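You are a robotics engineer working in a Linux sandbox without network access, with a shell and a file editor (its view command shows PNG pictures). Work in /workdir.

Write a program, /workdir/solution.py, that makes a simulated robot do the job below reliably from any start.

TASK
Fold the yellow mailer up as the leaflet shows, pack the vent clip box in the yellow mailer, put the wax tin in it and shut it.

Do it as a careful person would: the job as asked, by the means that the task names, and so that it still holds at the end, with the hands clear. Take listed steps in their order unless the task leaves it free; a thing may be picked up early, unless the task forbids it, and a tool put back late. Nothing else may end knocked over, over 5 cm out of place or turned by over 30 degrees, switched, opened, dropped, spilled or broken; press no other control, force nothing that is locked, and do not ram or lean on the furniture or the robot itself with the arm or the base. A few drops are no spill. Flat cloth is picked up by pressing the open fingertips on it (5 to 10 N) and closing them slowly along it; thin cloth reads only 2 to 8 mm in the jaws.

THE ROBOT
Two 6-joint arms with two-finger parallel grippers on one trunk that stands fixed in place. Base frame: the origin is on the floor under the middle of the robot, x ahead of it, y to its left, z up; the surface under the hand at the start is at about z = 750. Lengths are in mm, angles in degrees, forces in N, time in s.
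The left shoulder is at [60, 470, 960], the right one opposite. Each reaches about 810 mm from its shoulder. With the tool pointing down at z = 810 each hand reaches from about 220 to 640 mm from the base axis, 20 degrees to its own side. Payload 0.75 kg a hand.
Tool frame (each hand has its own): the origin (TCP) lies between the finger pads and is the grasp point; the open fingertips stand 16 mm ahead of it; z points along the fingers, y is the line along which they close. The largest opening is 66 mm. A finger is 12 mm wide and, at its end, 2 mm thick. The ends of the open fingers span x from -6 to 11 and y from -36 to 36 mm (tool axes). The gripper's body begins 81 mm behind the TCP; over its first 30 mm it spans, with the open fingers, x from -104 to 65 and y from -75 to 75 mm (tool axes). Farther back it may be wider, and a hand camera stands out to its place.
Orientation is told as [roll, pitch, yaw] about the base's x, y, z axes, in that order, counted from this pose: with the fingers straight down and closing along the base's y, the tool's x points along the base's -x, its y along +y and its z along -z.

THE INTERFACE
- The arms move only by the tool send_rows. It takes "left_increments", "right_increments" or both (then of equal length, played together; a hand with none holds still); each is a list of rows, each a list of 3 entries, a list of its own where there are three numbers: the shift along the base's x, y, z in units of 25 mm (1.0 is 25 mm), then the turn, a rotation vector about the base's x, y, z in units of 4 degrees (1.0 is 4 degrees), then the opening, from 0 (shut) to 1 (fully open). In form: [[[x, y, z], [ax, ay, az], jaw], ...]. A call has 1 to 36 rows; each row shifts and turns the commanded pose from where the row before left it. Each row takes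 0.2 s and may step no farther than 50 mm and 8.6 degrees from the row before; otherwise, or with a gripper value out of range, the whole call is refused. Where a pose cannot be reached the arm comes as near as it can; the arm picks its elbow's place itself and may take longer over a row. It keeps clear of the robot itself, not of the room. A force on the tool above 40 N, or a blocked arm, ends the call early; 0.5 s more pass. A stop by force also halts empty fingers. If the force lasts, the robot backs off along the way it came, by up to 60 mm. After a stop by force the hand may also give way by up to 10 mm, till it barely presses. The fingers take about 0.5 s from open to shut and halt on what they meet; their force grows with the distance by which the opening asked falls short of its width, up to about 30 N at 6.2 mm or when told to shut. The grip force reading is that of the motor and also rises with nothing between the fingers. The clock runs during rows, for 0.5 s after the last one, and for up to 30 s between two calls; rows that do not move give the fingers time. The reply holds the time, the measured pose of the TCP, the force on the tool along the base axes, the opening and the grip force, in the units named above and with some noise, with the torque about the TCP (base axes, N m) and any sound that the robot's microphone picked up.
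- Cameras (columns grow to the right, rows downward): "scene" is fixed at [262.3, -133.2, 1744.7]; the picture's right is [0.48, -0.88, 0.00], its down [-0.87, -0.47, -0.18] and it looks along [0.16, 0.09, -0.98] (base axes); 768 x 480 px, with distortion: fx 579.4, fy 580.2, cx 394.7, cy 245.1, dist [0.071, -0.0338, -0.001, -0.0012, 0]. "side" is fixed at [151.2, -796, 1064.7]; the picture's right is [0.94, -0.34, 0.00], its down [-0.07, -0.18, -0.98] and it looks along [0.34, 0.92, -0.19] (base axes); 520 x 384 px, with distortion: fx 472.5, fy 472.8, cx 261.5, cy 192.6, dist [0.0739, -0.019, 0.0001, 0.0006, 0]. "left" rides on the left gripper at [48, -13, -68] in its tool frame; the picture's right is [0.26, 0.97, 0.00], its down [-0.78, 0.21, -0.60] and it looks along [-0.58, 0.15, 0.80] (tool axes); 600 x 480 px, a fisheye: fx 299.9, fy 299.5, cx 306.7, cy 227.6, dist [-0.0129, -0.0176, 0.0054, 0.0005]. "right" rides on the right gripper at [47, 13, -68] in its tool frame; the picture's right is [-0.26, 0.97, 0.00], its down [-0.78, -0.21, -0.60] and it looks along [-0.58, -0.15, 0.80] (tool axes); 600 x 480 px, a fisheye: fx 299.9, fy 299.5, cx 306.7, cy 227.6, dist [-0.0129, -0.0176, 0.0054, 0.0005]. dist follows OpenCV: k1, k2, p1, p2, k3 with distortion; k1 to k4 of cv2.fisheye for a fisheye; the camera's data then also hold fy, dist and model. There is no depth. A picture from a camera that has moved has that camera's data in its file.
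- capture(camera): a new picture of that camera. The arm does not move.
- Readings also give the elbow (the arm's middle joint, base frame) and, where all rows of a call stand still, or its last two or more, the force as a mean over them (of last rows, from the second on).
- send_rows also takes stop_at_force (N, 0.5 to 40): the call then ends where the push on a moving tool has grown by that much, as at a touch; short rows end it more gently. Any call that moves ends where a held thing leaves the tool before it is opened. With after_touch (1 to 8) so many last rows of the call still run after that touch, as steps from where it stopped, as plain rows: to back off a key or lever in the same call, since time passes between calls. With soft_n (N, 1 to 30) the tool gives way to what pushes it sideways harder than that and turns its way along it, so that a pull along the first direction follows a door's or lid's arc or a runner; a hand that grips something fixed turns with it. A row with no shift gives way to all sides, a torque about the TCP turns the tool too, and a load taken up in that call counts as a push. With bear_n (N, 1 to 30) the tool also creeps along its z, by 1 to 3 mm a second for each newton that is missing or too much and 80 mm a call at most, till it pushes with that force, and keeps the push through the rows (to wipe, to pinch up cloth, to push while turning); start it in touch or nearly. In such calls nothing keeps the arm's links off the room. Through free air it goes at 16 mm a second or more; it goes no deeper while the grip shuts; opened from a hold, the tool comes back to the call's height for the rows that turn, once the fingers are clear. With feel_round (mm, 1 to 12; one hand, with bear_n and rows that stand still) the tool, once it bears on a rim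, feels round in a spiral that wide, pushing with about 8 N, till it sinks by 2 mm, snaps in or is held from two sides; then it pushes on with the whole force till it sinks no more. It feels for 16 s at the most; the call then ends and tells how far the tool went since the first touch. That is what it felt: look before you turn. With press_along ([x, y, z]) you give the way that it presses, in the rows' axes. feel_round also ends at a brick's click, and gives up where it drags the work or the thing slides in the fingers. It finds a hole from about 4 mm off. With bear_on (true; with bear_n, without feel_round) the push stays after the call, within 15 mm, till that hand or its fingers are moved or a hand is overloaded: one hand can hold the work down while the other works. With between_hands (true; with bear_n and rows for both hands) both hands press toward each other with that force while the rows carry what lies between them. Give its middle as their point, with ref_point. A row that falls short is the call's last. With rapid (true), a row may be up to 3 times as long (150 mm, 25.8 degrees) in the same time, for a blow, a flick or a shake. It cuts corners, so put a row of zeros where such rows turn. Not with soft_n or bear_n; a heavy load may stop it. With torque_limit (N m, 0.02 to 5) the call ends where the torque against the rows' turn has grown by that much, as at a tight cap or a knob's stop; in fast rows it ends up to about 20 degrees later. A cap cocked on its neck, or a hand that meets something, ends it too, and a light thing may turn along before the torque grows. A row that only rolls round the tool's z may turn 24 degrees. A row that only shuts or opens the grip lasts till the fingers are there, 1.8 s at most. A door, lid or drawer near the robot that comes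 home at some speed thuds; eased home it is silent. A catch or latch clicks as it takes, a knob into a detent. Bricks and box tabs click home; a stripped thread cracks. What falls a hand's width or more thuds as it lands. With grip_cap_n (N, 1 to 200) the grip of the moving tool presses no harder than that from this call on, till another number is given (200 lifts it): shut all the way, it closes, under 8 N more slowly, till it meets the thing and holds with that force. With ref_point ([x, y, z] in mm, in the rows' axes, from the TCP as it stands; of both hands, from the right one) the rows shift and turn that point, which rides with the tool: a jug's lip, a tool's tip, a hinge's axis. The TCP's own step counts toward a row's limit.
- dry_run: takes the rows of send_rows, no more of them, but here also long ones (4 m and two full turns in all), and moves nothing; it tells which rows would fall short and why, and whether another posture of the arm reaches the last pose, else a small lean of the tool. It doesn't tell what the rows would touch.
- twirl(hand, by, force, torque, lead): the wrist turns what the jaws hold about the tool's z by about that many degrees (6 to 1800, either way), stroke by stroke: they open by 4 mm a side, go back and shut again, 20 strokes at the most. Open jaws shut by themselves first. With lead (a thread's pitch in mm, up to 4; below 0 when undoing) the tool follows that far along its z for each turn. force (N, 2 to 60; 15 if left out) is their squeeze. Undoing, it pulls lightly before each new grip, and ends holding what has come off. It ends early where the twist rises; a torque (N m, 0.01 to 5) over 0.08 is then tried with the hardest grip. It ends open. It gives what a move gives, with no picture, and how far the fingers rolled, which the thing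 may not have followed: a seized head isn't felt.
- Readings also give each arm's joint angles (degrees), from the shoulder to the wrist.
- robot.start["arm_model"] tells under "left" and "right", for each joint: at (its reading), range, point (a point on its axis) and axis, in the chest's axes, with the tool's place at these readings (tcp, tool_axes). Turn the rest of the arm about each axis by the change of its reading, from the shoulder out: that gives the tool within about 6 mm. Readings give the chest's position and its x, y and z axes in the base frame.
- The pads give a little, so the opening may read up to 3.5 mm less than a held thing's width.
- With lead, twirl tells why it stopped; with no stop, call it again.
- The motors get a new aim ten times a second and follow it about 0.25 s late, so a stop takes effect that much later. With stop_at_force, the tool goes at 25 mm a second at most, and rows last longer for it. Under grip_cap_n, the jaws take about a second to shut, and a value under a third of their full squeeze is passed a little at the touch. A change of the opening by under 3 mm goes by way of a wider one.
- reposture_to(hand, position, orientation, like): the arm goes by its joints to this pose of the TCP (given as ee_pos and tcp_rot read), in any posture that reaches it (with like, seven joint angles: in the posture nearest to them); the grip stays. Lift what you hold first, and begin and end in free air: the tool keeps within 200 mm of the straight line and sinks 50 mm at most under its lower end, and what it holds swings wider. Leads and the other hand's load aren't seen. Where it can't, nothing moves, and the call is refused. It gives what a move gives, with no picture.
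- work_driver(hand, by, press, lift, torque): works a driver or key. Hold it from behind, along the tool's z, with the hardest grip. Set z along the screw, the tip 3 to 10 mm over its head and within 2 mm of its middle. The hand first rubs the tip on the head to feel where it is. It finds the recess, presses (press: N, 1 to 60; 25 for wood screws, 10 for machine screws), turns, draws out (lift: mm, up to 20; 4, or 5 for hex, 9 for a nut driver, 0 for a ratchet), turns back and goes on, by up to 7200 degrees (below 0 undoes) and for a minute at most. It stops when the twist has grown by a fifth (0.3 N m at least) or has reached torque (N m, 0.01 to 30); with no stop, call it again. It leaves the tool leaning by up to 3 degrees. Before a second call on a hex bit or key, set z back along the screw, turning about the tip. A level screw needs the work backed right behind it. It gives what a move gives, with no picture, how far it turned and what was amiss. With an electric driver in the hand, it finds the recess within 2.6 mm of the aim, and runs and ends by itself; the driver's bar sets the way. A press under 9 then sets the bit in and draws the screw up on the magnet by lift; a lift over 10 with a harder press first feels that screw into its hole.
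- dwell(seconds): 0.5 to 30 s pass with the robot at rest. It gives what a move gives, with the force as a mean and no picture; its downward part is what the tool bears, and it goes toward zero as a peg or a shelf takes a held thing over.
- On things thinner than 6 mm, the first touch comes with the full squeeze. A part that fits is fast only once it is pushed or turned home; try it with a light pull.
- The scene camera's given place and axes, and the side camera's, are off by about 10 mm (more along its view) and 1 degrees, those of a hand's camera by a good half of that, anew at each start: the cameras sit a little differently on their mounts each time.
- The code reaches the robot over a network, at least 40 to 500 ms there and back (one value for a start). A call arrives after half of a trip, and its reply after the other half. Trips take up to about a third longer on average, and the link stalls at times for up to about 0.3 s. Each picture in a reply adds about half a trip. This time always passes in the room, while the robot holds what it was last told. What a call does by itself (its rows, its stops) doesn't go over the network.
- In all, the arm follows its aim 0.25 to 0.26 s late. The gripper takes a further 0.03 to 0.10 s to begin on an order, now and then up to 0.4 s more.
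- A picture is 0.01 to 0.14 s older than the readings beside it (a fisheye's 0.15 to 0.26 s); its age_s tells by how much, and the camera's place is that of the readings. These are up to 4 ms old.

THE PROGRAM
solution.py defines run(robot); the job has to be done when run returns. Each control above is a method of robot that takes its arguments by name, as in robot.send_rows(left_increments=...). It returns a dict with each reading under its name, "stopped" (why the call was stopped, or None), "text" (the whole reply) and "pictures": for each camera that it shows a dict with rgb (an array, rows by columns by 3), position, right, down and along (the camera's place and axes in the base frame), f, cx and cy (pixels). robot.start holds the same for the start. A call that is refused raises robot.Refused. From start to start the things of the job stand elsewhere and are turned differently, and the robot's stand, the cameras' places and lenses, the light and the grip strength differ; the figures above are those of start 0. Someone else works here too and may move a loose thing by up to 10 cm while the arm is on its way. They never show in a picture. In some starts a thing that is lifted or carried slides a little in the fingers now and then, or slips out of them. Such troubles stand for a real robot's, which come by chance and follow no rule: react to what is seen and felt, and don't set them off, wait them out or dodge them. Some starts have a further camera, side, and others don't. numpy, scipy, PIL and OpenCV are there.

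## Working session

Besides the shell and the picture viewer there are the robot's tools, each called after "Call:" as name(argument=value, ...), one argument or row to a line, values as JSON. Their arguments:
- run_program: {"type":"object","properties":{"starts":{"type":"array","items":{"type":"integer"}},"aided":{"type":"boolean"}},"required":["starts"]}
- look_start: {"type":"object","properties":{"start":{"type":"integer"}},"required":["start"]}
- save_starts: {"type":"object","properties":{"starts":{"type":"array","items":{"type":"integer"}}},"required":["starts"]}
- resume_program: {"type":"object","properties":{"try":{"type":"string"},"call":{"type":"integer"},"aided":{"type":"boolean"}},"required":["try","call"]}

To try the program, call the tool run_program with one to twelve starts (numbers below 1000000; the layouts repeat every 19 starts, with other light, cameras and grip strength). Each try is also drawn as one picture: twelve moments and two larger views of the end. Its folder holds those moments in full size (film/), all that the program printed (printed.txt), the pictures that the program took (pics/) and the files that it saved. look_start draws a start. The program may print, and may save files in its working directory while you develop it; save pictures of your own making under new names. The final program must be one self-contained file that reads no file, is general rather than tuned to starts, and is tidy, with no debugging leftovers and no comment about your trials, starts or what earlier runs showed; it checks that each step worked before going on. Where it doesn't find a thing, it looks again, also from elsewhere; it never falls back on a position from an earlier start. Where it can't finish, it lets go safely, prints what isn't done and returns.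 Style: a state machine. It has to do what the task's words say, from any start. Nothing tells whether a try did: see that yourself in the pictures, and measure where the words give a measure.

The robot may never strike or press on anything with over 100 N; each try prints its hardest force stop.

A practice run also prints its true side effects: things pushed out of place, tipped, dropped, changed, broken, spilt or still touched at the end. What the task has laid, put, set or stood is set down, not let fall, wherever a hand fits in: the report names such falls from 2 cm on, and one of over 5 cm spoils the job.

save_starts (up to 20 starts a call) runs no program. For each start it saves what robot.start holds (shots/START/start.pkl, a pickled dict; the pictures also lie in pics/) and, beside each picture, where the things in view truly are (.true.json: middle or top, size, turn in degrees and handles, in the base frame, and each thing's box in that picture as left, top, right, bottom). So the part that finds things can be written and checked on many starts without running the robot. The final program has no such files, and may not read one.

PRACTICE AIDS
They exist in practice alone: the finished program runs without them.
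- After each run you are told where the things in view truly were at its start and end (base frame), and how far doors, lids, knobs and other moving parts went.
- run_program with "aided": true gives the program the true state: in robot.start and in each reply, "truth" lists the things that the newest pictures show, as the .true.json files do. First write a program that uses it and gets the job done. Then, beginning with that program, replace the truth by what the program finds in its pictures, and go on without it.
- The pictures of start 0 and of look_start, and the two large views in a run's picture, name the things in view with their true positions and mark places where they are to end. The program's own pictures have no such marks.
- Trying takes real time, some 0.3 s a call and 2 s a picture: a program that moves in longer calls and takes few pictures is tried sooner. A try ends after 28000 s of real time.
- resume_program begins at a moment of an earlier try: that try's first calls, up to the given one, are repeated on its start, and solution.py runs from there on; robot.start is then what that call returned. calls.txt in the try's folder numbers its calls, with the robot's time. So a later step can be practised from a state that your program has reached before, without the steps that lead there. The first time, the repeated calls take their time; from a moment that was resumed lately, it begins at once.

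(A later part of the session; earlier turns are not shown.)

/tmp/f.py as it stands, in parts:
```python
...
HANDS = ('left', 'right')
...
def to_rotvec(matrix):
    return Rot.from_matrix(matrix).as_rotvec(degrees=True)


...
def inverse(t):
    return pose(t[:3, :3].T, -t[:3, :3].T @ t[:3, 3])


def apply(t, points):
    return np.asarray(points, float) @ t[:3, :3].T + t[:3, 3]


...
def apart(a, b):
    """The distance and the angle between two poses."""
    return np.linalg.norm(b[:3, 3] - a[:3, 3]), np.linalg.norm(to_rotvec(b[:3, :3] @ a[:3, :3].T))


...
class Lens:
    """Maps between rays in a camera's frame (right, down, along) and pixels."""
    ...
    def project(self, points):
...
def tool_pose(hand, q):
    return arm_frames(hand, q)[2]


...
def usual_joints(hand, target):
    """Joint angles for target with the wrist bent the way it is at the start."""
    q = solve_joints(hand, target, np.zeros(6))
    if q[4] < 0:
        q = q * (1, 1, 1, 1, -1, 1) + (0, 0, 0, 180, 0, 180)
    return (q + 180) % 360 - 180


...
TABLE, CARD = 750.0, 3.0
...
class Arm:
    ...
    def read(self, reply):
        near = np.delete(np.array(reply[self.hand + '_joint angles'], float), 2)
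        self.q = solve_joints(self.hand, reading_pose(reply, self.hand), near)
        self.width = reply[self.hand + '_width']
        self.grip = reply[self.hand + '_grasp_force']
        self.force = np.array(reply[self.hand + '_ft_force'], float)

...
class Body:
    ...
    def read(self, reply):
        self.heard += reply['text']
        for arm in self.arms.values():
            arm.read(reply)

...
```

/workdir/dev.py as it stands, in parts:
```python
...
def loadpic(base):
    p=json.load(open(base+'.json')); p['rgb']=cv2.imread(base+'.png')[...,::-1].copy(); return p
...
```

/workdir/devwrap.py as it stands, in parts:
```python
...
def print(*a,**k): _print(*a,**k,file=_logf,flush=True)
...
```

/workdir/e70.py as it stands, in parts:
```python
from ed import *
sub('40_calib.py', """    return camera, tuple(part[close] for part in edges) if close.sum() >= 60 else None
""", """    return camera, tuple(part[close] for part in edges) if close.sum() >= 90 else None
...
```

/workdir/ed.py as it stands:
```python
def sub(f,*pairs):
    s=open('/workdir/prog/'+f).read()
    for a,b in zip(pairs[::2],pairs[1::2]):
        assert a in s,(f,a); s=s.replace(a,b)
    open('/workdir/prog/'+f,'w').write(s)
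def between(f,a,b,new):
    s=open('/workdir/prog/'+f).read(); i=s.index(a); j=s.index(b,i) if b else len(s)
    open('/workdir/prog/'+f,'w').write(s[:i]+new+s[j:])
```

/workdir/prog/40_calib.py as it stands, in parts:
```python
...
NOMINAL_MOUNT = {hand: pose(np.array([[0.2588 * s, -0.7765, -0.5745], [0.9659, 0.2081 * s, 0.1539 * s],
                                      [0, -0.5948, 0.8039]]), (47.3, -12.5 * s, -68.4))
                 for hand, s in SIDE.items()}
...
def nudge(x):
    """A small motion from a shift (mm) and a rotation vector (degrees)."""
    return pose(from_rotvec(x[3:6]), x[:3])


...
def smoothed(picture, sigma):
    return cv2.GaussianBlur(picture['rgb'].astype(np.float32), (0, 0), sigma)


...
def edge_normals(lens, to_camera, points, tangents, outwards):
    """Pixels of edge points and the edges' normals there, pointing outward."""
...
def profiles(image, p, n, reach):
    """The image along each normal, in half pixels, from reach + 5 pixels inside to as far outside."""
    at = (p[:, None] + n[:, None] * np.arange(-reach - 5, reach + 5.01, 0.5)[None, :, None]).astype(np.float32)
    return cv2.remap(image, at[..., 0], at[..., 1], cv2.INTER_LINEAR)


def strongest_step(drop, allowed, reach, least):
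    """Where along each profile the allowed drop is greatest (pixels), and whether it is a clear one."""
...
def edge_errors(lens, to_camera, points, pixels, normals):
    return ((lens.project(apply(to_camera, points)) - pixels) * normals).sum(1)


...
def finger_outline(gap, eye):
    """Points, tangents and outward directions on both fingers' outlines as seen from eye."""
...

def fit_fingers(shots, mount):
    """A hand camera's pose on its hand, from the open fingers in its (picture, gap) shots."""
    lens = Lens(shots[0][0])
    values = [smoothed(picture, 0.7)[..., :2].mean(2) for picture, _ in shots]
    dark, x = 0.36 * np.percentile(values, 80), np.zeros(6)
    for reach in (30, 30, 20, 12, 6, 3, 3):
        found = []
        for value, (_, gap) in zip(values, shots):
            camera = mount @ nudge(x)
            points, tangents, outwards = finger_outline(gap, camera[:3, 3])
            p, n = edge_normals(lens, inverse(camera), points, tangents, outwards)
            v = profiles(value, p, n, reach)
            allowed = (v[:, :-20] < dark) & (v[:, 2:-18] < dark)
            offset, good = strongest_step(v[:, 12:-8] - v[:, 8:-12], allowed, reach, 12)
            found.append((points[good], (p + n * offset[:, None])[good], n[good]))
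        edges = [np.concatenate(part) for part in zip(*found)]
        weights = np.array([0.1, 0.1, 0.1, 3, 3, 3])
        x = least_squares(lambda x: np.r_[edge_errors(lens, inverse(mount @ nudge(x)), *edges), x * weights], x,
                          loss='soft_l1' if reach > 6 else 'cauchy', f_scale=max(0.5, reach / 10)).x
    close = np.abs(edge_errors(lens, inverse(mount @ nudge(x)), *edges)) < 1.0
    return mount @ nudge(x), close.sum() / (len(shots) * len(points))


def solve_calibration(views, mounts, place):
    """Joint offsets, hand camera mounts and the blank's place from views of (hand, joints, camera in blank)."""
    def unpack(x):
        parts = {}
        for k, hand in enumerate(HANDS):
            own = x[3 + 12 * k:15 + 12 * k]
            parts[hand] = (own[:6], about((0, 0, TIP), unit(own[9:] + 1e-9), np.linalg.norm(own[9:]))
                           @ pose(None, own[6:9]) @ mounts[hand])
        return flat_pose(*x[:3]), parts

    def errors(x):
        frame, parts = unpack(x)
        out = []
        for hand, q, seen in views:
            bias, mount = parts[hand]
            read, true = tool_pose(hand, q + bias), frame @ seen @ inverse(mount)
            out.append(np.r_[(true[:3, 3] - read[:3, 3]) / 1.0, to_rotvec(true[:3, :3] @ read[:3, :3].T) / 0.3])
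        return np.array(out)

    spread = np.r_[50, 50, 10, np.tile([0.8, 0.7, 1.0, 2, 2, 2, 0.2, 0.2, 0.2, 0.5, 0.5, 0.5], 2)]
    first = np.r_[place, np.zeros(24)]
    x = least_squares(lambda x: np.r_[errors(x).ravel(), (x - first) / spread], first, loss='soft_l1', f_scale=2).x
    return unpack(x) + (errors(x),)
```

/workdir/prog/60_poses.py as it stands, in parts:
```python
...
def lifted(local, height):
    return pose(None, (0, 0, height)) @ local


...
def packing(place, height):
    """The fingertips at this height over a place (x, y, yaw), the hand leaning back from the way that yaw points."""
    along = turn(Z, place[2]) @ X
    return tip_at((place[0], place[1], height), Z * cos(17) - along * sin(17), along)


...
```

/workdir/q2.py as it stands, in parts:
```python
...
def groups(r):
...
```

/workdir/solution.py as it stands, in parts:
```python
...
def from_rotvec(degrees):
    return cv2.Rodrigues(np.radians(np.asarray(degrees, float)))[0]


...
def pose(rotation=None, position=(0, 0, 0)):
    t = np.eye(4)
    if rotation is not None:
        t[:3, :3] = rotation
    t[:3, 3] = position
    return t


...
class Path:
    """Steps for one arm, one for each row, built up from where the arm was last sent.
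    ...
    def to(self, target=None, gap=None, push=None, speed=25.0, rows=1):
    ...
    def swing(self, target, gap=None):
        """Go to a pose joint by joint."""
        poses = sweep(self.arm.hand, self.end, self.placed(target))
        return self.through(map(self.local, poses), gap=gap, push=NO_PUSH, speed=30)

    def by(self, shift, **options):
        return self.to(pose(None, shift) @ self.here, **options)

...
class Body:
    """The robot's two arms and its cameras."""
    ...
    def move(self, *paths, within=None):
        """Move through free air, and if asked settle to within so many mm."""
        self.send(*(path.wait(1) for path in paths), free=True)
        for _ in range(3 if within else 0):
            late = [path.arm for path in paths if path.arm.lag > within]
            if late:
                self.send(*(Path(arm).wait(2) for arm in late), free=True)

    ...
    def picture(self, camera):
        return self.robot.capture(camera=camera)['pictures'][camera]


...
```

```bash
cd /workdir && python3 q2.py 070_start219; grep -n "heard" prog/*.py; ls runs/070_start219/pics | head -20
```

```text
070_start219 l 004 sh 0.17 | 171 0.53 0.14 30mm 3° | 112 0.54 0.15 31mm 3° | 136 0.53 0.14 33mm 3° | 168 0.53 0.14 33mm 3° | 145 0.53 0.14 32mm 3° 
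070_start219 l 022 sh 0.31 | 167 0.53 0.15 30mm 3° | 112 0.54 0.15 31mm 3° | 138 0.53 0.14 33mm 3° | 170 0.53 0.14 33mm 3° | 147 0.53 0.14 32mm 3° 
070_start219 l 040 sh 0.27 | 170 0.54 0.15 30mm 3° | 110 0.54 0.15 31mm 3° | 136 0.53 0.14 33mm 3° | 168 0.53 0.14 33mm 3° | 146 0.53 0.15 32mm 3° 
070_start219 l 058 sh 0.22 | 170 0.54 0.15 30mm 3° | 110 0.54 0.15 31mm 3° | 136 0.53 0.14 33mm 3° | 171 0.53 0.14 34mm 3° | 146 0.53 0.14 32mm 3° 
070_start219 l 076 sh 0.30 | 171 0.53 0.15 30mm 3° | 111 0.54 0.15 31mm 3° | 133 0.53 0.14 33mm 3° | 170 0.53 0.14 33mm 3° | 146 0.53 0.14 32mm 3° 
070_start219 l 093 sh 0.32 | 170 0.53 0.15 30mm 3° | 112 0.54 0.15 31mm 3° | 133 0.53 0.14 33mm 3° | 169 0.53 0.14 33mm 3° | 148 0.53 0.14 32mm 3° 
prog/50_motion.py:163:        self.heard = ''
prog/50_motion.py:166:        self.heard += reply['text']
prog/72_folds.py:316:        self.holding[hand], body.heard = 'loose side', ''
prog/72_folds.py:337:            if 'click' in body.heard:
000_left.json
000_left.png
000_right.json
000_right.png
000_scene.json
000_scene.png
000_side.json
000_side.png
002_scene.json
002_scene.png
004_left.json
004_left.png
007_left.json
007_left.png
009_left.json
009_left.png
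012_left.json
012_left.png
014_left.json
014_left.png
```

View /workdir/runs/070_start219/pics/004_left.png

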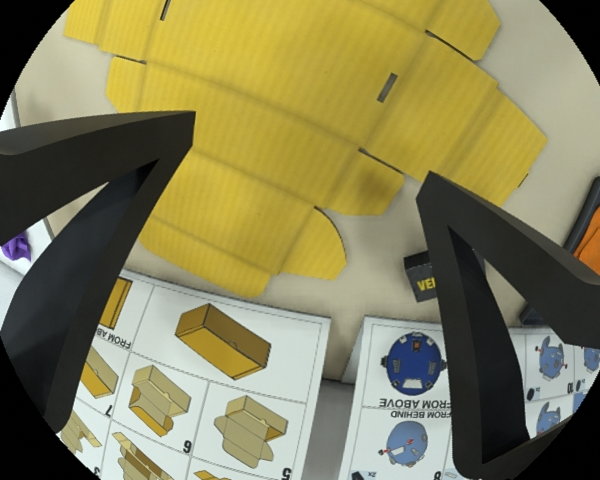

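```bash
cd /workdir && cat > q5.py <<'EOF'
exec(open('q2.py').read().split("if __name__")[0])
r='runs/070_start219'; h,scene,g=groups(r)[0]
shots=[(loadpic(f[:-4]),65.8) for f in g]
m,sh=fit_fingers(shots,NOMINAL_MOUNT[h]); d=inverse(NOMINAL_MOUNT[h])@m; print(sh,d[:3,3],to_rotvec(d[:3,:3]))
pic=shots[0][0]; im=pic['rgb'].copy(); lens=Lens(pic)
for mm,c in ((NOMINAL_MOUNT[h],(255,0,0)),(m,(0,255,255))):
    for p in lens.project(apply(inverse(mm),finger_outline(65.8,mm[:3,3])[0])): cv2.circle(im,tuple(np.round(p).astype(int)),1,c,-1)
cv2.imwrite('v.png',cv2.resize(im[60:300,:,::-1],None,fx=1.6,fy=1.6))
# spread of mounts over all runs
D=[]
for r in sorted(glob.glob('runs/070*')+glob.glob('runs/069*')+glob.glob('runs/061*')):
    seen=set()
    for h,scene,g in groups(r):
        if h in seen: continue
        seen.add(h)
        m,sh=fit_fingers([(loadpic(f[:-4]),65.8) for f in g],NOMINAL_MOUNT[h]); d=inverse(NOMINAL_MOUNT[h])@m
        lens=Lens(loadpic(g[0][:-4])); P=finger_outline(65.8,m[:3,3])[0]
        off=np.linalg.norm(lens.project(apply(inverse(m),P))-lens.project(apply(inverse(NOMINAL_MOUNT[h]),P)),axis=1).max()
        D.append(np.r_[sh,off,d[:3,3],to_rotvec(d[:3,:3])])
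D=np.array(D); print(D[np.argsort(-D[:,1])][:8]); print(D[D[:,0]>.6].std(0),D[D[:,0]>.6].mean(0), np.sort(D[:,0])[:8])
EOF
python3 q5.py; sed -n 296,352p prog/72_folds.py
```

```text
0.17222222222222222 [ -2.27 -44.01  26.45] [-40.9   -1.86  -8.43]
[[  0.17  61.89  -2.27 -44.01  26.45 -40.9   -1.86  -8.43]
 [  0.96  61.14   0.84   0.77  18.36  -0.53   0.24   0.21]
 [  0.98  58.54   3.4   -3.19  19.6   -0.26   0.31   0.16]
 [  0.98  56.38  -2.67   2.23  14.16  -0.81  -0.67   0.13]
 [  0.98  41.53  -1.48  -1.45  12.82  -0.12  -0.04  -0.58]
 [  0.96  41.3   -5.74  -2.81   7.39   0.02  -0.16  -0.36]
 [  0.96  39.8   -1.89  -7.99  10.47  -0.91  -0.21   0.26]
 [  0.98  39.75  -4.18   1.42 -12.82  -0.18   0.12  -0.06]]
[ 0.02 11.66  3.14  2.98  6.88  0.37  0.31  0.32] [ 0.98 25.05 -0.22 -0.71  1.3  -0.13  0.06 -0.04] [0.17 0.9  0.94 0.94 0.95 0.96 0.96 0.96]
        """Whether a finger can get under the end of this side's flap."""
        end = apply(panel_poses(self.angles)[hand + ' inner'], (0, 216 * SIDE[hand], 0))
        return end[2] > 30 or self.is_curled(hand)

    def roll_side(self, arm):
        """Stand the outer wall up, roll the inner one over the ears and press its tabs home."""
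        body, path, hand = self.body, self.path, arm.hand
        if hand in self.holding:
            roll, stages = path(arm), ROLL
        elif self.is_curled(hand):
            body.move(path(arm).swing(moved((0, -50, 20), cupping(50)), gap=56), within=2)
            roll, stages = path(arm).through([cupping(outer) for outer in (50, 60, 75, 90)], speed=7), ROLL[-2:]
        else:
            body.move(path(arm).swing(moved((0, -55, 40), BELOW_FLAP), gap=0).by((0, 23, -40)), within=2)
            roll, stages = path(arm).to(BELOW_FLAP, speed=8), ROLL
        for stage in stages:
            roll.to(rolling(*stage), gap=stage[-1], speed=7)
        self.expect(side_angles(hand, 46, 45, 62), 25, side_angles(hand, 10, 5, 5), side_angles(hand, *DOUBLED))
        body.send(roll.wait(1))
        self.see('90 72', hand, a=arm, y=-arm.side * 20)
        self.holding[hand], body.heard = 'loose side', ''
        body.send(path(arm).to(astride(17, -79, 3), gap=40, speed=4).to(astride(26, out=4), gap=12, rows=8).wait(2))
        self.see('in', hand, a=arm)
        if self.seat_tabs(arm):
            self.holding[hand] = 'side'
            self.expect(side_angles(hand, *DOUBLED), 4)
            self.expect({hand + ' front ear': 90, hand + ' back ear': 90}, 2)
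        else:
            self.note('no click')
            self.let_go(arm)

    def seat_tabs(self, arm):
        """Stroke down the doubled wall, then squeeze it and roll the hand, which draws the inner wall down."""
        body, path = self.body, self.path
        for _ in range(3):
            body.send(path(arm).to(gap=7).wait(2).to(astride(17, out=4), push=(0, 0, -8), rows=6).wait(1))
            self.see('stroked', a=arm)
            if arm.width < 7.8:
                break
            body.send(path(arm).to(gap=1).wait(2).to(astride(19, out=-5), rows=6).wait(2))
            self.see('rolled', a=arm)
            if 'click' in body.heard:
                return True
            body.send(path(arm).to(gap=12, push=NO_PUSH).wait(2).to(astride(27, out=4), rows=4))
        return False

    def slide_box(self, goal):
        """Take the folded mailer between both hands by its sides, and slide it to another frame."""
        body, path, near = self.body, self.path, moved((0, -10, 0), AT_SIDE)
        body.move(*(path(arm).swing(moved((0, -60, 40), AT_SIDE), gap=50).to(near) for arm in self.arms), within=2)
        self.holding = dict.fromkeys(HANDS, 'wall')
        body.send(*(path(arm).to(AT_SIDE, speed=4).to(push=(0, 4, 0), rows=2).wait(1) for arm in self.arms))
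        self.see('squeezed', a=self.left)
        way = [between(self.frame, goal, t) @ inverse(self.frame) for t in np.linspace(0, 1, 7)[1:]]
        body.send(*(Path(arm).through([step @ arm.aim for step in way], speed=6).wait(2) for arm in self.arms))
        self.frame = goal
        self.see('slid', a=self.left)
```

View /workdir/v.png

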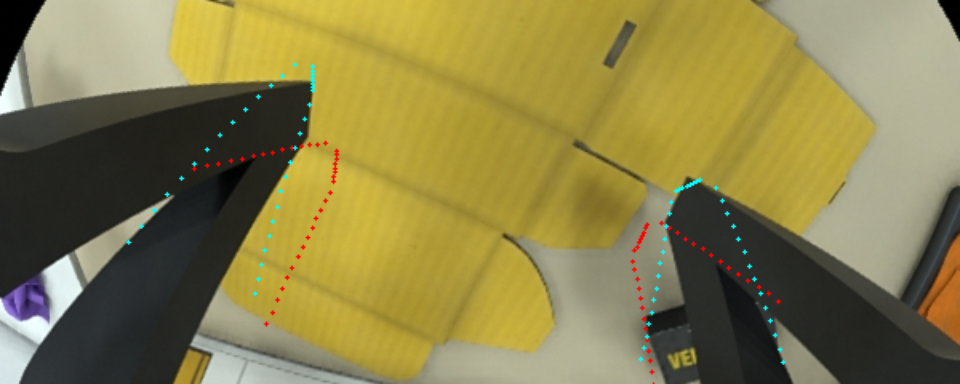

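```bash
cd /workdir && cat prog/74_carry.py; sed -n '/    def move/,$p' prog/50_motion.py
```

```text
# ---------------------------------------------------------------- carrying the two things

GRIP_HEIGHT = 7.0       # of the fingertips over the foot of a thing
JOINT_LOW, JOINT_HIGH = np.array([-170, -95, 8, -170, 14, -170]), np.array([170, 68, 160, 170, 120, 170])


def is_near(place, other, distance):
    return np.linalg.norm(place[:2] - other[:2]) < distance and abs(sin(place[2] - other[2])) < 0.2


class Packer(Folder):
    """Picking things up and setting them down."""

    def in_mailer(self, place):
        """A place on the table in the mailer's frame."""
        return flat_place(inverse(self.frame) @ flat_pose(*place))

    def is_inside(self, place):
        return (np.abs(self.in_mailer(place)[:2]) < (HALF_DEPTH, HALF_WIDTH)).all()

    def foot(self, place):
        return TABLE + CARD * self.is_inside(place)

    def arm_for(self, place):
        return self.left if place[1] > 0 else self.right

    def grip_for(self, arm, thing, place, frame, *starts):
        """The hand's place (x, y, yaw) for taking a thing, and how far the hand then keeps from the card (mm).

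        The hand comes from beside the mailer, which stands at frame, or from any of the other starts.
        """
        balls, path = hand_balls(arm, thing.gap), Path(arm, frame)

        def room(tool):
            above = lifted(tool, 100)
            outer = path.placed(beside(path.local(above)))
            poses = [lifted(tool, up) for up in (0, 15, 30, 50, 75)] + sweep(arm.hand, path.placed(GATE), outer)
            poses += [t for start in (outer, *starts) for t in sweep(arm.hand, start, above)]
            points = np.array([apply(inverse(frame) @ t, balls[:, :3]) for t in poses])
            return (card_distance(points, self.angles) - balls[:, 3])[points[..., 2] > 15].min()

        def rating(yaw):
            tool = packing((place[0], place[1], yaw), self.foot(place) + GRIP_HEIGHT)
            q, clear = usual_joints(arm.hand, tool), room(tool)
            strain = np.maximum(np.maximum(JOINT_LOW - q, q - JOINT_HIGH), 0).sum()
            strain += np.linalg.norm(tool_pose(arm.hand, q)[:3, 3] - tool[:3, 3])
            return abs(yaw + 10 * arm.side) + 25 * max(0, 12 - clear) + 30 * strain, yaw, clear

        yaws = range(-100, 101, 10) if thing.round else [place[2] + k * 180 for k in (-1, 0, 1)]
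        _, yaw, clear = min(rating(yaw) for yaw in yaws if abs(yaw) <= 115)
        return np.r_[place[:2], yaw], clear

    def is_crowded(self, thing, place, frame):
        """Whether a thing on the table lies too near to a mailer at frame for a hand to get at it."""
        return not self.is_inside(place) and self.grip_for(self.arm_for(place), thing, place, frame)[1] < 8

    def take(self, thing, arm, place):
        """Pick a thing up, following it with the hand's camera in case it is moved."""
        body = self.body
        for k in range(5):
            grip, clear = self.grip_for(arm, thing, place, self.frame, *([arm.aim] if k else []))
            if k and clear < 4 and not self.is_inside(place):
                self.withdraw(arm)
                raise Trouble('the %s now lies too near to the mailer' % thing.name)
            hold = packing(grip, self.foot(place) + GRIP_HEIGHT)
            hover = lifted(hold, 75 if self.is_inside(place) else 50)
            way = self.path(arm)
            above = way.local(lifted(hold, 100))
            if not k:
                way.swing(GATE, gap=FULL_GAP).swing(beside(above))
            body.move(way.swing(above).to(way.local(hover)), within=1.5)
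            before, place = place, self.spot(thing, arm, place, self.foot(place))
            if place is None:
                self.withdraw(arm)
                raise Trouble('the %s is no longer where it was' % thing.name)
            if is_near(place, before, 12):
                grip = np.r_[place[:2], grip[2] + (0 if thing.round else (place[2] - grip[2] + 90) % 180 - 90)]
                hold = packing(grip, self.foot(place) + GRIP_HEIGHT)
                if self.straddle(thing, arm, place, hold):
                    self.carried = (thing, arm, hold)
                    body.send(Path(arm).to(gap=thing.width - 2, rows=2).to(gap=0).wait(2))
                    self.see('held', a=arm)
                    return self.check_load()
                body.move(Path(arm).to(lifted(hold, 30), speed=8).to(lifted(hold, 75), gap=FULL_GAP, speed=14))
        self.withdraw(arm)
        raise Trouble('the %s does not stay in its place' % thing.name)

    def straddle(self, thing, arm, place, hold):
        """Lower the open fingers on either side of a thing, unless it has gone or a finger lands on it."""
        self.body.move(Path(arm).to(lifted(hold, 24), gap=thing.gap, speed=12), within=1.5)
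        seen = self.spot(thing, arm, place, self.foot(place), 60, 0.55)
        if seen is None or not is_near(seen, place, 5):
            return False
        self.body.send(Path(arm).to(hold, speed=6).wait(1))
        self.note('straddle', round(arm.tool[2, 3] - hold[2, 3]))
        return arm.tool[2, 3] < hold[2, 3] + 4.5

    def check_load(self):
        thing, arm, _ = self.carried
        if not thing.width - 6 < arm.width < thing.width + 3:
            raise Trouble('the %s is not in the fingers' % thing.name)

    def carry(self, path, within=None):
        self.body.move(path, within=within)
        self.check_load()

    def set_down(self, put):
        thing, arm, _ = self.carried
        self.carry(Path(arm).to(lifted(put, 9), speed=10), within=1.5)
        self.body.send(Path(arm).to(put, push=(0, 0, -2), speed=3).wait(1))
        self.see('put', a=arm)
        self.body.send(Path(arm).to(gap=thing.width + 6, push=NO_PUSH).wait(3))
        self.carried = None
        self.body.move(Path(arm).to(lifted(put, 25), speed=8).to(lifted(put, 75), speed=14).to(gap=FULL_GAP))

    def put_back(self):
        """Break off carrying: a thing that is still in the fingers goes back to where it was taken."""
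        thing, arm, hold = self.carried
        self.holding.pop(arm.hand, None)
        self.body.move(Path(arm).by((0, 0, max(0, hold[2, 3] + 80 - arm.aim[2, 3])), speed=10))
        if arm.width > thing.width - 6:
            way = self.path(arm)
            above = way.local(lifted(hold, 80))
            if apart(way.here, above)[0] > 100:
                way = self.to_gate(arm).swing(beside(above))
            self.body.move(way.swing(above))
            self.set_down(hold)
        else:
            self.carried = None
        self.withdraw(arm)

    def to_gate(self, arm):
        """The way up from where a hand is, and out round the mailer to its side."""
        way = self.path(arm)
        way.by((0, 0, max(0, 112 - way.here[2, 3])), speed=12)
        return way.swing(beside(way.here)).swing(GATE)

    def withdraw(self, arm):
        self.body.move(self.to_gate(arm).swing(REST, gap=FULL_GAP))

    def move_aside(self, thing, place, spot):
        arm = self.arm_for(place)
        self.take(thing, arm, place)
        put = packing(np.r_[spot, -10 * arm.side], TABLE + GRIP_HEIGHT)
        self.carry(Path(arm).by((0, 0, 20), speed=8))
        way = Path(arm).swing(lifted(put, 20))
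        way.steps = [(lifted(t, put[2, 3] + 20 - t[2, 3]), gap, push) for t, gap, push in way.steps]
        self.carry(way)
        self.set_down(put)
        self.withdraw(arm)

    def put_in(self, thing, place):
        """Carry a thing to its berth in the mailer, and give the place where it is then seen."""
        arm = self.arm_for((0, thing.berth) if self.is_inside(place) else place)
        self.take(thing, arm, place)
        self.carry(Path(arm).by((0, 0, 75), speed=12) if self.is_inside(place) else self.to_gate(arm))
        over = packing((3, thing.berth, 0), 88)
        self.carry(Path(arm).to(self.frame @ moved((-15, 0, 0), over)).wait(1))
        self.holding[arm.hand] = 'thing'
        self.look()
        del self.holding[arm.hand]
        tips = apply(arm.tool, (FINGER_X, 0, TIP))
        held = self.spot(thing, arm, tips, tips[2] - GRIP_HEIGHT, 70, 0.55)
        ahead = 0 if held is None else np.clip((held[:2] - tips[:2]) @ self.frame[:2, 0], -12, 12)
        self.note('ahead', ahead)
        put = self.frame @ packing((3 - ahead, thing.berth, 0), CARD + GRIP_HEIGHT + 1)
        self.carry(Path(arm).to(lifted(put, 75), speed=12), within=1.5)
        self.set_down(put)
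        place = self.spot(thing, arm, put[:2, 3], TABLE + CARD, 80)
        self.body.move(Path(arm).by((-20, 0, 10)))
        self.body.move(self.path(arm).to(GATE).swing(REST))
        return place
    def move(self, *paths, within=None):
        """Move through free air, and if asked settle to within so many mm."""
        self.send(*(path.wait(1) for path in paths), free=True)
        for _ in range(3 if within else 0):
            late = [path.arm for path in paths if path.arm.lag > within]
            if late:
                self.send(*(Path(arm).wait(2) for arm in late), free=True)

    def dwell(self, seconds):
        self.read(self.robot.dwell(seconds=seconds))

    def picture(self, camera):
        return self.robot.capture(camera=camera)['pictures'][camera]
```

```bash
cd /workdir && cat prog/20_kin.py; tail -75 runs/070_start224/calls.txt | awk '{printf "%s %s %s; ",$1,$2,$4}'; ls runs/070_start224; ls runs/070_start224/pics | grep png | tail -40 | tr '\n' ' '
```

```text
# ---------------------------------------------------------------- the arms' kinematics

def arm_frames(hand, q):
    """Points and axes of the six joints, and the tool's pose, at joint angles q (degrees)."""
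    s = SIDE[hand]
    axes = [-s * Z, Y, Y, Z, Y, Z]
    links = [(60, s * 470, 960), (0, 0, 0), (60, 0, 300), (0, 0, 300), (0, 0, 0), (0, 0, 0)]
    axes[3], axes[5] = -s * Z, -s * Z
    t = np.eye(4)
    points, directions = [], []
    for link, axis, angle in zip(links, axes, q):
        t = t @ pose(turn(axis, angle), link)
        points.append(t[:3, 3])
        directions.append(t[:3, :3] @ axis)
    return np.array(points), np.array(directions), t @ pose(None, (0, 0, 199.7))


def tool_pose(hand, q):
    return arm_frames(hand, q)[2]


def solve_joints(hand, target, near):
    """Joint angles that put the tool at target; the wrist is kept nearest to the angles near."""
    s = SIDE[hand]
    w = target[:3, 3] - 199.7 * target[:3, 2] - (60, s * 470, 960)
    upper, fore, crook = math.hypot(60, 300), 300.0, math.atan2(60, 300)
    span = min(np.linalg.norm(w), upper + fore - 0.01)
    bend = math.acos(np.clip((span ** 2 - upper ** 2 - fore ** 2) / (2 * upper * fore), -1, 1))
    lean = math.atan2(math.hypot(w[0], w[1]), w[2])
    lean -= math.atan2(fore * math.sin(bend), upper + fore * math.cos(bend))
    q = np.degrees([-s * math.atan2(w[1], w[0]), lean - crook, bend + crook])
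    r = (turn(Z, -s * q[0]) @ turn(Y, q[1] + q[2])).T @ target[:3, :3]
    wrists = []
    for flip in (1, -1):
        pitch = math.atan2(flip * math.hypot(r[0, 2], r[1, 2]), r[2, 2])
        roll = math.atan2(flip * r[1, 2], flip * r[0, 2])
        spin = math.atan2(flip * r[2, 1], -flip * r[2, 0])
        wrist = np.degrees([-s * roll, pitch, -s * spin])
        wrists.append(near[3:] + (wrist - near[3:] + 180) % 360 - 180)
    return np.r_[q, min(wrists, key=lambda a: np.abs(a - near[3:]).sum())]


def usual_joints(hand, target):
    """Joint angles for target with the wrist bent the way it is at the start."""
    q = solve_joints(hand, target, np.zeros(6))
    if q[4] < 0:
        q = q * (1, 1, 1, 1, -1, 1) + (0, 0, 0, 180, 0, 180)
    return (q + 180) % 360 - 180


def sweep(hand, start, end):
    """Tool poses from start to end, joint by joint, so that the wrist turns the way that its range allows."""
    first, last = usual_joints(hand, start), usual_joints(hand, end)
    return [tool_pose(hand, q) for q in np.linspace(first, last, int(np.abs(last - first).max() / 5) + 2)[1:]]


def jacobian(hand, q):
    """Shift of the TCP (mm) and turn of the tool (degrees) for one degree of each joint."""
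    points, axes, tool = arm_frames(hand, q)
    return np.r_[np.cross(axes, tool[:3, 3] - points).T * math.pi / 180, axes.T]


def weight_torques(hand, q):
    """Rough torques (N m) with which the motors bear the arm's own weight."""
    p, axes, tool = arm_frames(hand, q)
    masses = [(0.8, 1, p[1] + 0.68 * (p[2] - p[1])), (0.32, 2, p[2] + 0.35 * (p[3] - p[2])),
              (0.41, 3, p[2] + 0.84 * (p[3] - p[2])), (0.115, 4, p[3] + 45 * tool[:3, 2]),
              (0.75, 5, p[3] + 100 * tool[:3, 2] - 10 * tool[:3, 0])]
    torques = np.zeros(6)
    for mass, link, centre in masses:
        arms = centre - p[:link + 1]
        torques[:link + 1] += (axes[:link + 1, 0] * arms[:, 1] - axes[:link + 1, 1] * arms[:, 0]) * mass * 0.00981
    return torques


def facing(along, camera_side):
    """Tool axes: fingers point along `along`, the hand camera sits toward `camera_side`."""
    z = unit(along)
    x = unit(np.asarray(camera_side, float) - z * np.dot(camera_side, z))
    return np.array([x, np.cross(z, x), z]).T


def between(a, b, t):
    """The pose a share t of the way from a to b."""
    rotation = from_rotvec(to_rotvec(b[:3, :3] @ a[:3, :3].T) * t) @ a[:3, :3]
    return pose(rotation, a[:3, 3] + (b[:3, 3] - a[:3, 3]) * t)
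250 604.6 capture; 251 605.4 capture; 252 614.7 send_rows; 253 622.8 send_rows; 254 630.8 send_rows; 255 638.7 send_rows; 256 643.2 send_rows; 257 644.3 send_rows; 258 644.4 capture; 259 645.6 send_rows; 260 653.6 send_rows; 261 659.1 send_rows; 262 660.1 send_rows; 263 660.1 capture; 264 660.4 capture; 265 660.6 capture; 266 661.4 capture; 267 671.0 send_rows; 268 679.0 send_rows; 269 686.9 send_rows; 270 694.9 send_rows; 271 699.3 send_rows; 272 700.3 send_rows; 273 701.1 send_rows; 274 702.1 send_rows; 275 702.2 capture; 276 703.3 send_rows; 277 711.5 send_rows; 278 716.9 send_rows; 279 717.9 send_rows; 280 718.0 capture; 281 718.2 capture; 282 718.5 capture; 283 719.2 capture; 284 728.4 send_rows; 285 736.3 send_rows; 286 744.2 send_rows; 287 752.1 send_rows; 288 756.4 send_rows; 289 757.4 send_rows; 290 757.4 capture; 291 758.5 send_rows; 292 766.5 send_rows; 293 772.0 send_rows; 294 773.0 send_rows; 295 773.1 capture; 296 773.4 capture; 297 773.6 capture; 298 774.2 capture; 299 783.5 send_rows; 300 791.4 send_rows; 301 799.4 send_rows; 302 807.3 send_rows; 303 811.7 send_rows; 304 812.7 send_rows; 305 812.8 capture; 306 813.9 send_rows; 307 821.9 send_rows; 308 827.4 send_rows; 309 828.4 send_rows; 310 828.5 capture; 311 828.7 capture; 312 828.9 capture; 313 829.7 capture; 314 839.4 send_rows; 315 847.3 send_rows; 316 855.3 send_rows; 317 863.2 send_rows; 318 867.7 send_rows; 319 868.7 send_rows; 320 868.8 capture; 321 870.0 send_rows; 322 878.1 send_rows; 323 883.6 send_rows; 324 884.6 send_rows; calls.txt
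film
film.png
pics
printed.txt
solution.py
212_right.png 227_scene.png 228_left.png 229_right.png 233_scene.png 234_left.png 235_right.png 246_scene.png 247_left.png 248_right.png 267_scene.png 268_left.png 269_right.png 270_scene.png 278_left.png 283_scene.png 284_left.png 285_right.png 286_scene.png 294_left.png 299_scene.png 300_left.png 301_right.png 302_scene.png 312_left.png 317_scene.png 318_left.png 319_right.png 320_scene.png 328_left.png 333_scene.png 334_left.png 335_right.png 336_scene.png 343_left.png 349_scene.png 350_left.png 351_right.png 352_scene.png 359_left.png 
```

```bash
cd /workdir && grep -n -A8 "^def packing\|^def beside\|^GATE\|^REST" prog/60_poses.py; grep -n "^BOX\|^TIN" -A2 prog/47_things.py; cat > q6.py <<'EOF'
exec(open('pg.py').read())
np.set_printoptions(precision=1,suppress=True,linewidth=200)
st=pickle.load(open(sorted(glob.glob('shots/*/start.pkl'))[0],'rb'))
for h in HANDS: print(h,[j['range'] for j in st['arm_model'][h]['joints']] if 'joints' in st['arm_model'][h] else st['arm_model'][h])
for yaw in (72,-108,-18):
  for up in (100,50,24,0):
    t=lifted(packing((499,333,yaw),TABLE+7),up); q=usual_joints('left',t); print(yaw,up,q,apart(tool_pose('left',q),t))
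EOF
python3 q6.py; cat runs/070_start224/pics/278_left.json; cat b2.py; ls x*.py
```

```text
164:def packing(place, height):
165-    """The fingertips at this height over a place (x, y, yaw), the hand leaning back from the way that yaw points."""
166-    along = turn(Z, place[2]) @ X
167-    return tip_at((place[0], place[1], height), Z * cos(17) - along * sin(17), along)
168-
169-
170-def moved(shift, local):
171-    return pose(None, shift) @ local
172-
--
174:def beside(local):
175-    """A tool pose moved outward till the hand passes clear of the mailer."""
176-    return moved((0, min(0, GATE[1, 3] - local[1, 3]), 0), local)
177-
178-
179-def hand_balls(arm, gap):
180-    """Balls (x, y, z, radius in the tool's frame) that together fill the hand."""
181-    balls = [(0, 0, -125, 36), (0, 0, -175, 36), (-81, 0, -106, 33), (54, -13 * arm.side, -79, 19)]
182-    for side in (1, -1):
--
188:REST = poking((-10, -215, 150), 48, -15)
189-LID_VIEW = poking((-25, -215, 150), 48, 0)
190-ON_FLAP = pressing(0, -162, 2, 36, 0)
191-UNDER_FLAP = tip_at((-14, -203, 9), slanted(-5, 45), -X)
192-BELOW_FLAP = rolling(9, 2, 42, 48, -5, 0)
193-ABOVE_SIDE = astride(80, -91, 14)
194-ON_SIDE = pressing(-6, -89, 61, 76, 0)
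195-AT_SIDE = poking((-4, -97.5, 38), 52, 0)
196:GATE = packing((-35, -225, 0), 100)
49:BOX = Thing('vent clip box', mirrored([(-35, 23), (35, 23)]), 46, 31, 0.67)
50:TIN = Thing('wax tin', [27 * turn(Z, angle)[:2, 0] for angle in range(0, 360, 10)], 54, -27, 0.78)
51-
52-
left {'at': [60.49, 16.21, 0.0, 66.06, 0.03, 98.75, 60.34], 'range': [[-175.0, 175.0], [-104.0, 70.0], [0.0, 0.0], [2.0, 178.0], [-175.0, 175.0], [-105.0, 126.0], [-175.0, 175.0]], 'point': [[60.0, 470.0, -48.0], [60.0, 470.0, 0.0], [60.0, 470.0, 0.0], [129.4, 347.4, 271.4], [227.1, 174.9, 298.3], [275.9, 88.7, 311.8], [274.9, 90.2, 207.1]], 'axis': [[0.0, 0.0, -1.0], [0.8702, 0.4926, 0.0], [0.0, 0.0, 0.0], [0.8702, 0.4926, 0.0], [-0.4882, 0.8623, -0.1345], [0.8703, 0.4926, -0.0005], [0.0092, -0.0152, 0.9998]], 'slides': [False, False, False, False, False, False, False], 'tcp': [274.1, 91.7, 112.1], 'tool_axes': [[-1.0, 0.0018, 0.0085], [0.002, 0.9999, 0.0152], [-0.0084, 0.0152, -0.9998]]}
right {'at': [60.24, 13.1, 0.0, 70.39, 0.18, 97.39, 59.93], 'range': [[-175.0, 175.0], [-104.0, 70.0], [0.0, 0.0], [2.0, 178.0], [-175.0, 175.0], [-105.0, 126.0], [-175.0, 175.0]], 'point': [[60.0, -470.0, -48.1], [60.0, -470.0, 0.0], [60.0, -470.0, 0.0], [122.5, -360.6, 278.7], [221.2, -188.1, 301.4], [270.5, -101.8, 312.7], [269.4, -103.1, 208.0]], 'axis': [[0.0, 0.0, 1.0], [-0.8681, 0.4963, 0.0], [0.0, 0.0, 0.0], [-0.8681, 0.4963, 0.0], [0.4931, 0.8625, 0.1133], [-0.8683, 0.496, 0.0031], [-0.0103, -0.0118, -0.9999]], 'slides': [False, False, False, False, False, False, False], 'tcp': [268.5, -104.2, 113.0], 'tool_axes': [[-0.9999, -0.005, 0.0095], [-0.0052, 0.9999, -0.0118], [-0.0095, -0.0118, -0.9999]]}
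72 100 [ 25.6  28.3  88.1 -18.4  67.  -74.7] (np.float64(3.457650183405701e-13), np.float64(8.574566888196732e-15))
72 50 [ 25.6  33.1  90.5 -19.5  60.1 -72.1] (np.float64(2.0495186137532011e-13), np.float64(1.761873902245302e-14))
72 24 [ 25.6  36.   91.2 -20.3  56.8 -70.7] (np.float64(2.8421709430404007e-13), np.float64(1.9549660561448305e-14))
72 0 [ 25.6  38.8  91.4 -21.   54.  -69.4] (np.float64(3.410605131648481e-13), np.float64(5.1140464679494475e-14))
-108 100 [ 9.1 28.6 87.6 18.2 67.6 73.6] (np.float64(1.7053025658242404e-13), np.float64(4.1816981035061225e-14))
-108 50 [ 9.1 33.4 90.1 19.3 60.7 71. ] (np.float64(2.1268859807002749e-13), np.float64(1.2085658103735346e-14))
-108 24 [ 9.1 36.2 90.7 20.1 57.4 69.6] (np.float64(2.7847474288855413e-13), np.float64(3.2880816765395114e-14))
-108 0 [ 9.1 39.1 90.9 20.8 54.5 68.3] (np.float64(1.9691137908567693e-13), np.float64(1.191176303639949e-14))
-18 100 [ 17.2  16.9 107.    0.4  39.1 179. ] (np.float64(1.7053025658242404e-13), np.float64(2.8432397349779186e-14))
-18 50 [ 17.2  22.7 109.5   0.4  30.8 178.9] (np.float64(2.604892696897332e-13), np.float64(3.992891917426008e-14))
-18 24 [ 17.2  26.1 110.1   0.5  26.8 178.8] (np.float64(2.3437142008433856e-13), np.float64(2.0624654803076153e-14))
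-18 0 [ 17.2  29.5 110.3   0.6  23.2 178.7] (np.float64(8.038873388460929e-14), np.float64(4.066788329202251e-14))
{"position": [519.5, 327.0, 899.2], "right": [-0.1812, -0.9826, 0.0415], "down": [-0.9183, 0.1841, 0.3506], "along": [-0.3522, 0.0254, -0.9356], "f": 299.9, "cx": 306.7, "cy": 227.6, "fy": 299.5, "dist": [-0.0129, -0.0176, 0.0054, 0.0005], "model": "fisheye", "age_s": 0.166}# b2.py [-r run n] [-s state,state] [-n max states] [-p] [-x extra.py]
import sys,base64,zlib,glob,argparse,pickletools
p=argparse.ArgumentParser(); p.add_argument('-r',nargs='+'); p.add_argument('-s',default=''); p.add_argument('-n',type=int,default=45); p.add_argument('-p',action='store_true'); p.add_argument('-x'); a=p.parse_args()
src=''.join(open(f).read() for f in sorted(glob.glob('prog/[0-9]*.py')))
h=open('src/dev_head.py').read(); w=open('devwrap.py').read().replace('#TRUTH',h[h.index('TNAME='):h.index('class Spy')])
blob=None
if a.r:
    blob={}
    for r,n in zip(a.r[::2],a.r[1::2]):
        run=sorted(glob.glob(f'runs/{r}' if '_' in r else f'runs/{r}*'))[0]; raw=open(f'{run}/state_{n}.pkl','rb').read()
        call=next(x for o,x,_ in pickletools.genops(raw) if o.name.startswith('BININT'))
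        t=float([l.split()[1] for l in open(run+'/calls.txt') if l.split()[0]==str(call)][0]); blob[t]=base64.b64encode(zlib.compress(raw)).decode()
        print(run,'call',call,t)
open('solution.py','w').write(src+w+f'\nBLOB={blob!r}\nSTOP={a.s.split(",")!r}\nLIMIT=[{a.n+1}]\nPICS={a.p}\n'+(open(a.x).read() if a.x else ''))
x1.py
x2.py
x3.py
```

View /workdir/runs/070_start224/pics/278_left.png

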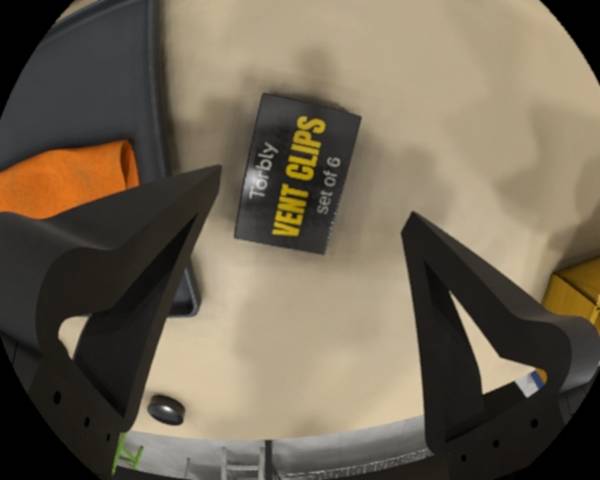

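```bash
cd /workdir && cat > e71.py <<'EOF'
from ed import *
between('40_calib.py', "def fit_fingers(shots, mount):", "def solve_calibration", '''def search_fingers(lens, dark, gap, mount):
    """The shift of a hand's camera at which the fingers' outlines best enclose what is dark in its picture."""
    points, tangents, outwards = finger_outline(gap, mount[:3, 3])
    normals = edge_normals(lens, inverse(mount), points, tangents, outwards)[1]
    shifts = np.mgrid[-15:16:2.5, -15:16:2.5, -32:33:4].reshape(3, -1).T
    pixels = lens.project(apply(inverse(mount), points) - shifts[:, None])
    dark = cv2.GaussianBlur(dark.astype(np.float32), (0, 0), 3)
    inside, outside = (cv2.remap(dark, (pixels + step * normals).astype(np.float32), None, cv2.INTER_LINEAR)
                       for step in (-4, 4))
    return shifts[(inside - outside).mean(1).argmax()]


def fit_fingers(shots, mount):
    """A hand camera's pose on its hand, from the open fingers in its (picture, gap) shots."""
    lens = Lens(shots[0][0])
    values = [smoothed(picture, 0.7)[..., :2].mean(2) for picture, _ in shots]
    dark = 0.36 * np.percentile(values, 80)
    x = np.r_[search_fingers(lens, np.max(values, 0) < dark, shots[0][1], mount), 0, 0, 0]
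    for reach in (12, 12, 6, 3, 3):
        found = []
        for value, (_, gap) in zip(values, shots):
            camera = mount @ nudge(x)
            points, tangents, outwards = finger_outline(gap, camera[:3, 3])
            p, n = edge_normals(lens, inverse(camera), points, tangents, outwards)
            v = profiles(value, p, n, reach)
            allowed = (v[:, :-20] < dark) & (v[:, 2:-18] < dark)
            offset, good = strongest_step(v[:, 12:-8] - v[:, 8:-12], allowed, reach, 12)
            found.append((points[good], (p + n * offset[:, None])[good], n[good]))
        edges = [np.concatenate(part) for part in zip(*found)]
        weights = np.array([0.1, 0.1, 0.1, 3, 3, 3])
        x = least_squares(lambda x: np.r_[edge_errors(lens, inverse(mount @ nudge(x)), *edges), x * weights], x,
                          loss='soft_l1' if reach > 6 else 'cauchy', f_scale=max(0.5, reach / 10)).x
    close = np.abs(edge_errors(lens, inverse(mount @ nudge(x)), *edges)) < 1.0
    return mount @ nudge(x), close.sum() / (len(shots) * len(points))


''')
EOF
PYTHONPATH=. python3 e71.py; cat > q7.py <<'EOF'
exec(open('q2.py').read().split("if __name__")[0])
old={}; exec(open('final_070.py').read(),old)
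D=[]
for r in sorted(glob.glob('runs/070*')+glob.glob('runs/069*')+glob.glob('runs/061*')):
    seen=set()
    for h,scene,g in groups(r):
        if h in seen: continue
        seen.add(h); shots=[(loadpic(f[:-4]),65.8) for f in g]
        t=time.time(); m,sh=fit_fingers(shots,NOMINAL_MOUNT[h]); t=time.time()-t; d=inverse(NOMINAL_MOUNT[h])@m
        m0,sh0=old['fit_fingers'](shots,NOMINAL_MOUNT[h])
        # the same with a nominal mount that is further off
        rng=np.random.default_rng(len(D)); far=m@pose(from_rotvec(rng.normal(size=3)*.7),rng.uniform(-1,1,3)*(13,13,28)); m2,sh2=fit_fingers(shots,far)
        D.append(np.r_[sh,sh0,apart(m,m0),d[:3,3],to_rotvec(d[:3,:3]),t,sh2,apart(m,m2)])
D=np.array(D); print(D[np.argsort(D[:,0])][:4]); print(D[np.argsort(-D[:,2])][:4]); print(D[np.argsort(D[:,11])][:4]); print(len(D),np.abs(D).max(0))
EOF
python3 q7.py
python3 b2.py; cat >> solution.py <<'EOF'

def run(robot):
    body=Body(robot); arm=body.arms['left']; orig=body.read
    def read(reply):
        t=reply['text']; print('  q',np.round(reply['left_joint angles'],1).tolist(),[l for l in t.split('\n') if 'short' in l][:3]); orig(reply)
    body.read=read
    for a,b in ((-30,-18),(-30,-12),(-5,-16),(-5,-24)):
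        try:
            print('from',a,'to',b)
            body.move(Path(arm).swing(packing((499,333,a),860)))
            body.move(Path(arm).to(packing((499,333,b),830),speed=12))
            body.move(Path(arm).to(packing((499,333,b),810),speed=12))
            print('  off',apart(arm.tool,packing((499,333,b),810)))
        except Trouble as t: print('  trouble',t)
        body.move(Path(arm).by((0,0,50)))
EOF
```

```text
[[ 0.84  0.17 50.64 41.81 -0.53  5.88 17.91  0.03 -0.35 -0.04  0.45  0.84  0.05  0.03]
 [ 0.9   0.9   0.01  0.01  0.27  0.19  5.12 -0.15  0.35  0.33  0.64  0.9   0.05  0.03]
 [ 0.94  0.94  0.01  0.01  0.61  6.11 -1.61 -0.34  0.17 -0.24  0.49  0.94  0.12  0.07]
 [ 0.94  0.94  0.02  0.01 -4.49  4.23  0.2   0.41  0.06  0.66  0.52  0.94  0.02  0.01]]
[[  0.84   0.17  50.64  41.81  -0.53   5.88  17.91   0.03  -0.35  -0.04   0.45   0.84   0.05   0.03]
 [  0.98   0.98   0.07   0.03   1.76   1.11 -12.86  -0.47   0.37  -0.83   0.47   0.98   0.14   0.06]
 [  0.98   0.98   0.06   0.03  -0.26  -3.07  -4.34  -0.31   0.42  -0.36   0.55   0.98   0.13   0.07]
 [  0.96   0.96   0.06   0.03  -2.82  -1.72  -5.69  -0.54  -0.44   0.51   0.61   0.96   0.09   0.05]]
[[ 0.84  0.17 50.64 41.81 -0.53  5.88 17.91  0.03 -0.35 -0.04  0.45  0.84  0.05  0.03]
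 [ 0.9   0.9   0.01  0.01  0.27  0.19  5.12 -0.15  0.35  0.33  0.64  0.9   0.05  0.03]
 [ 0.94  0.94  0.01  0.01  0.61  6.11 -1.61 -0.34  0.17 -0.24  0.49  0.94  0.12  0.07]
 [ 0.94  0.94  0.02  0.01 -4.49  4.23  0.2   0.41  0.06  0.66  0.52  0.94  0.02  0.01]]
65 [ 1.    1.   50.64 41.81  7.02  7.99 19.6   1.05  0.69  0.89  0.64  1.    0.14  0.08]
```

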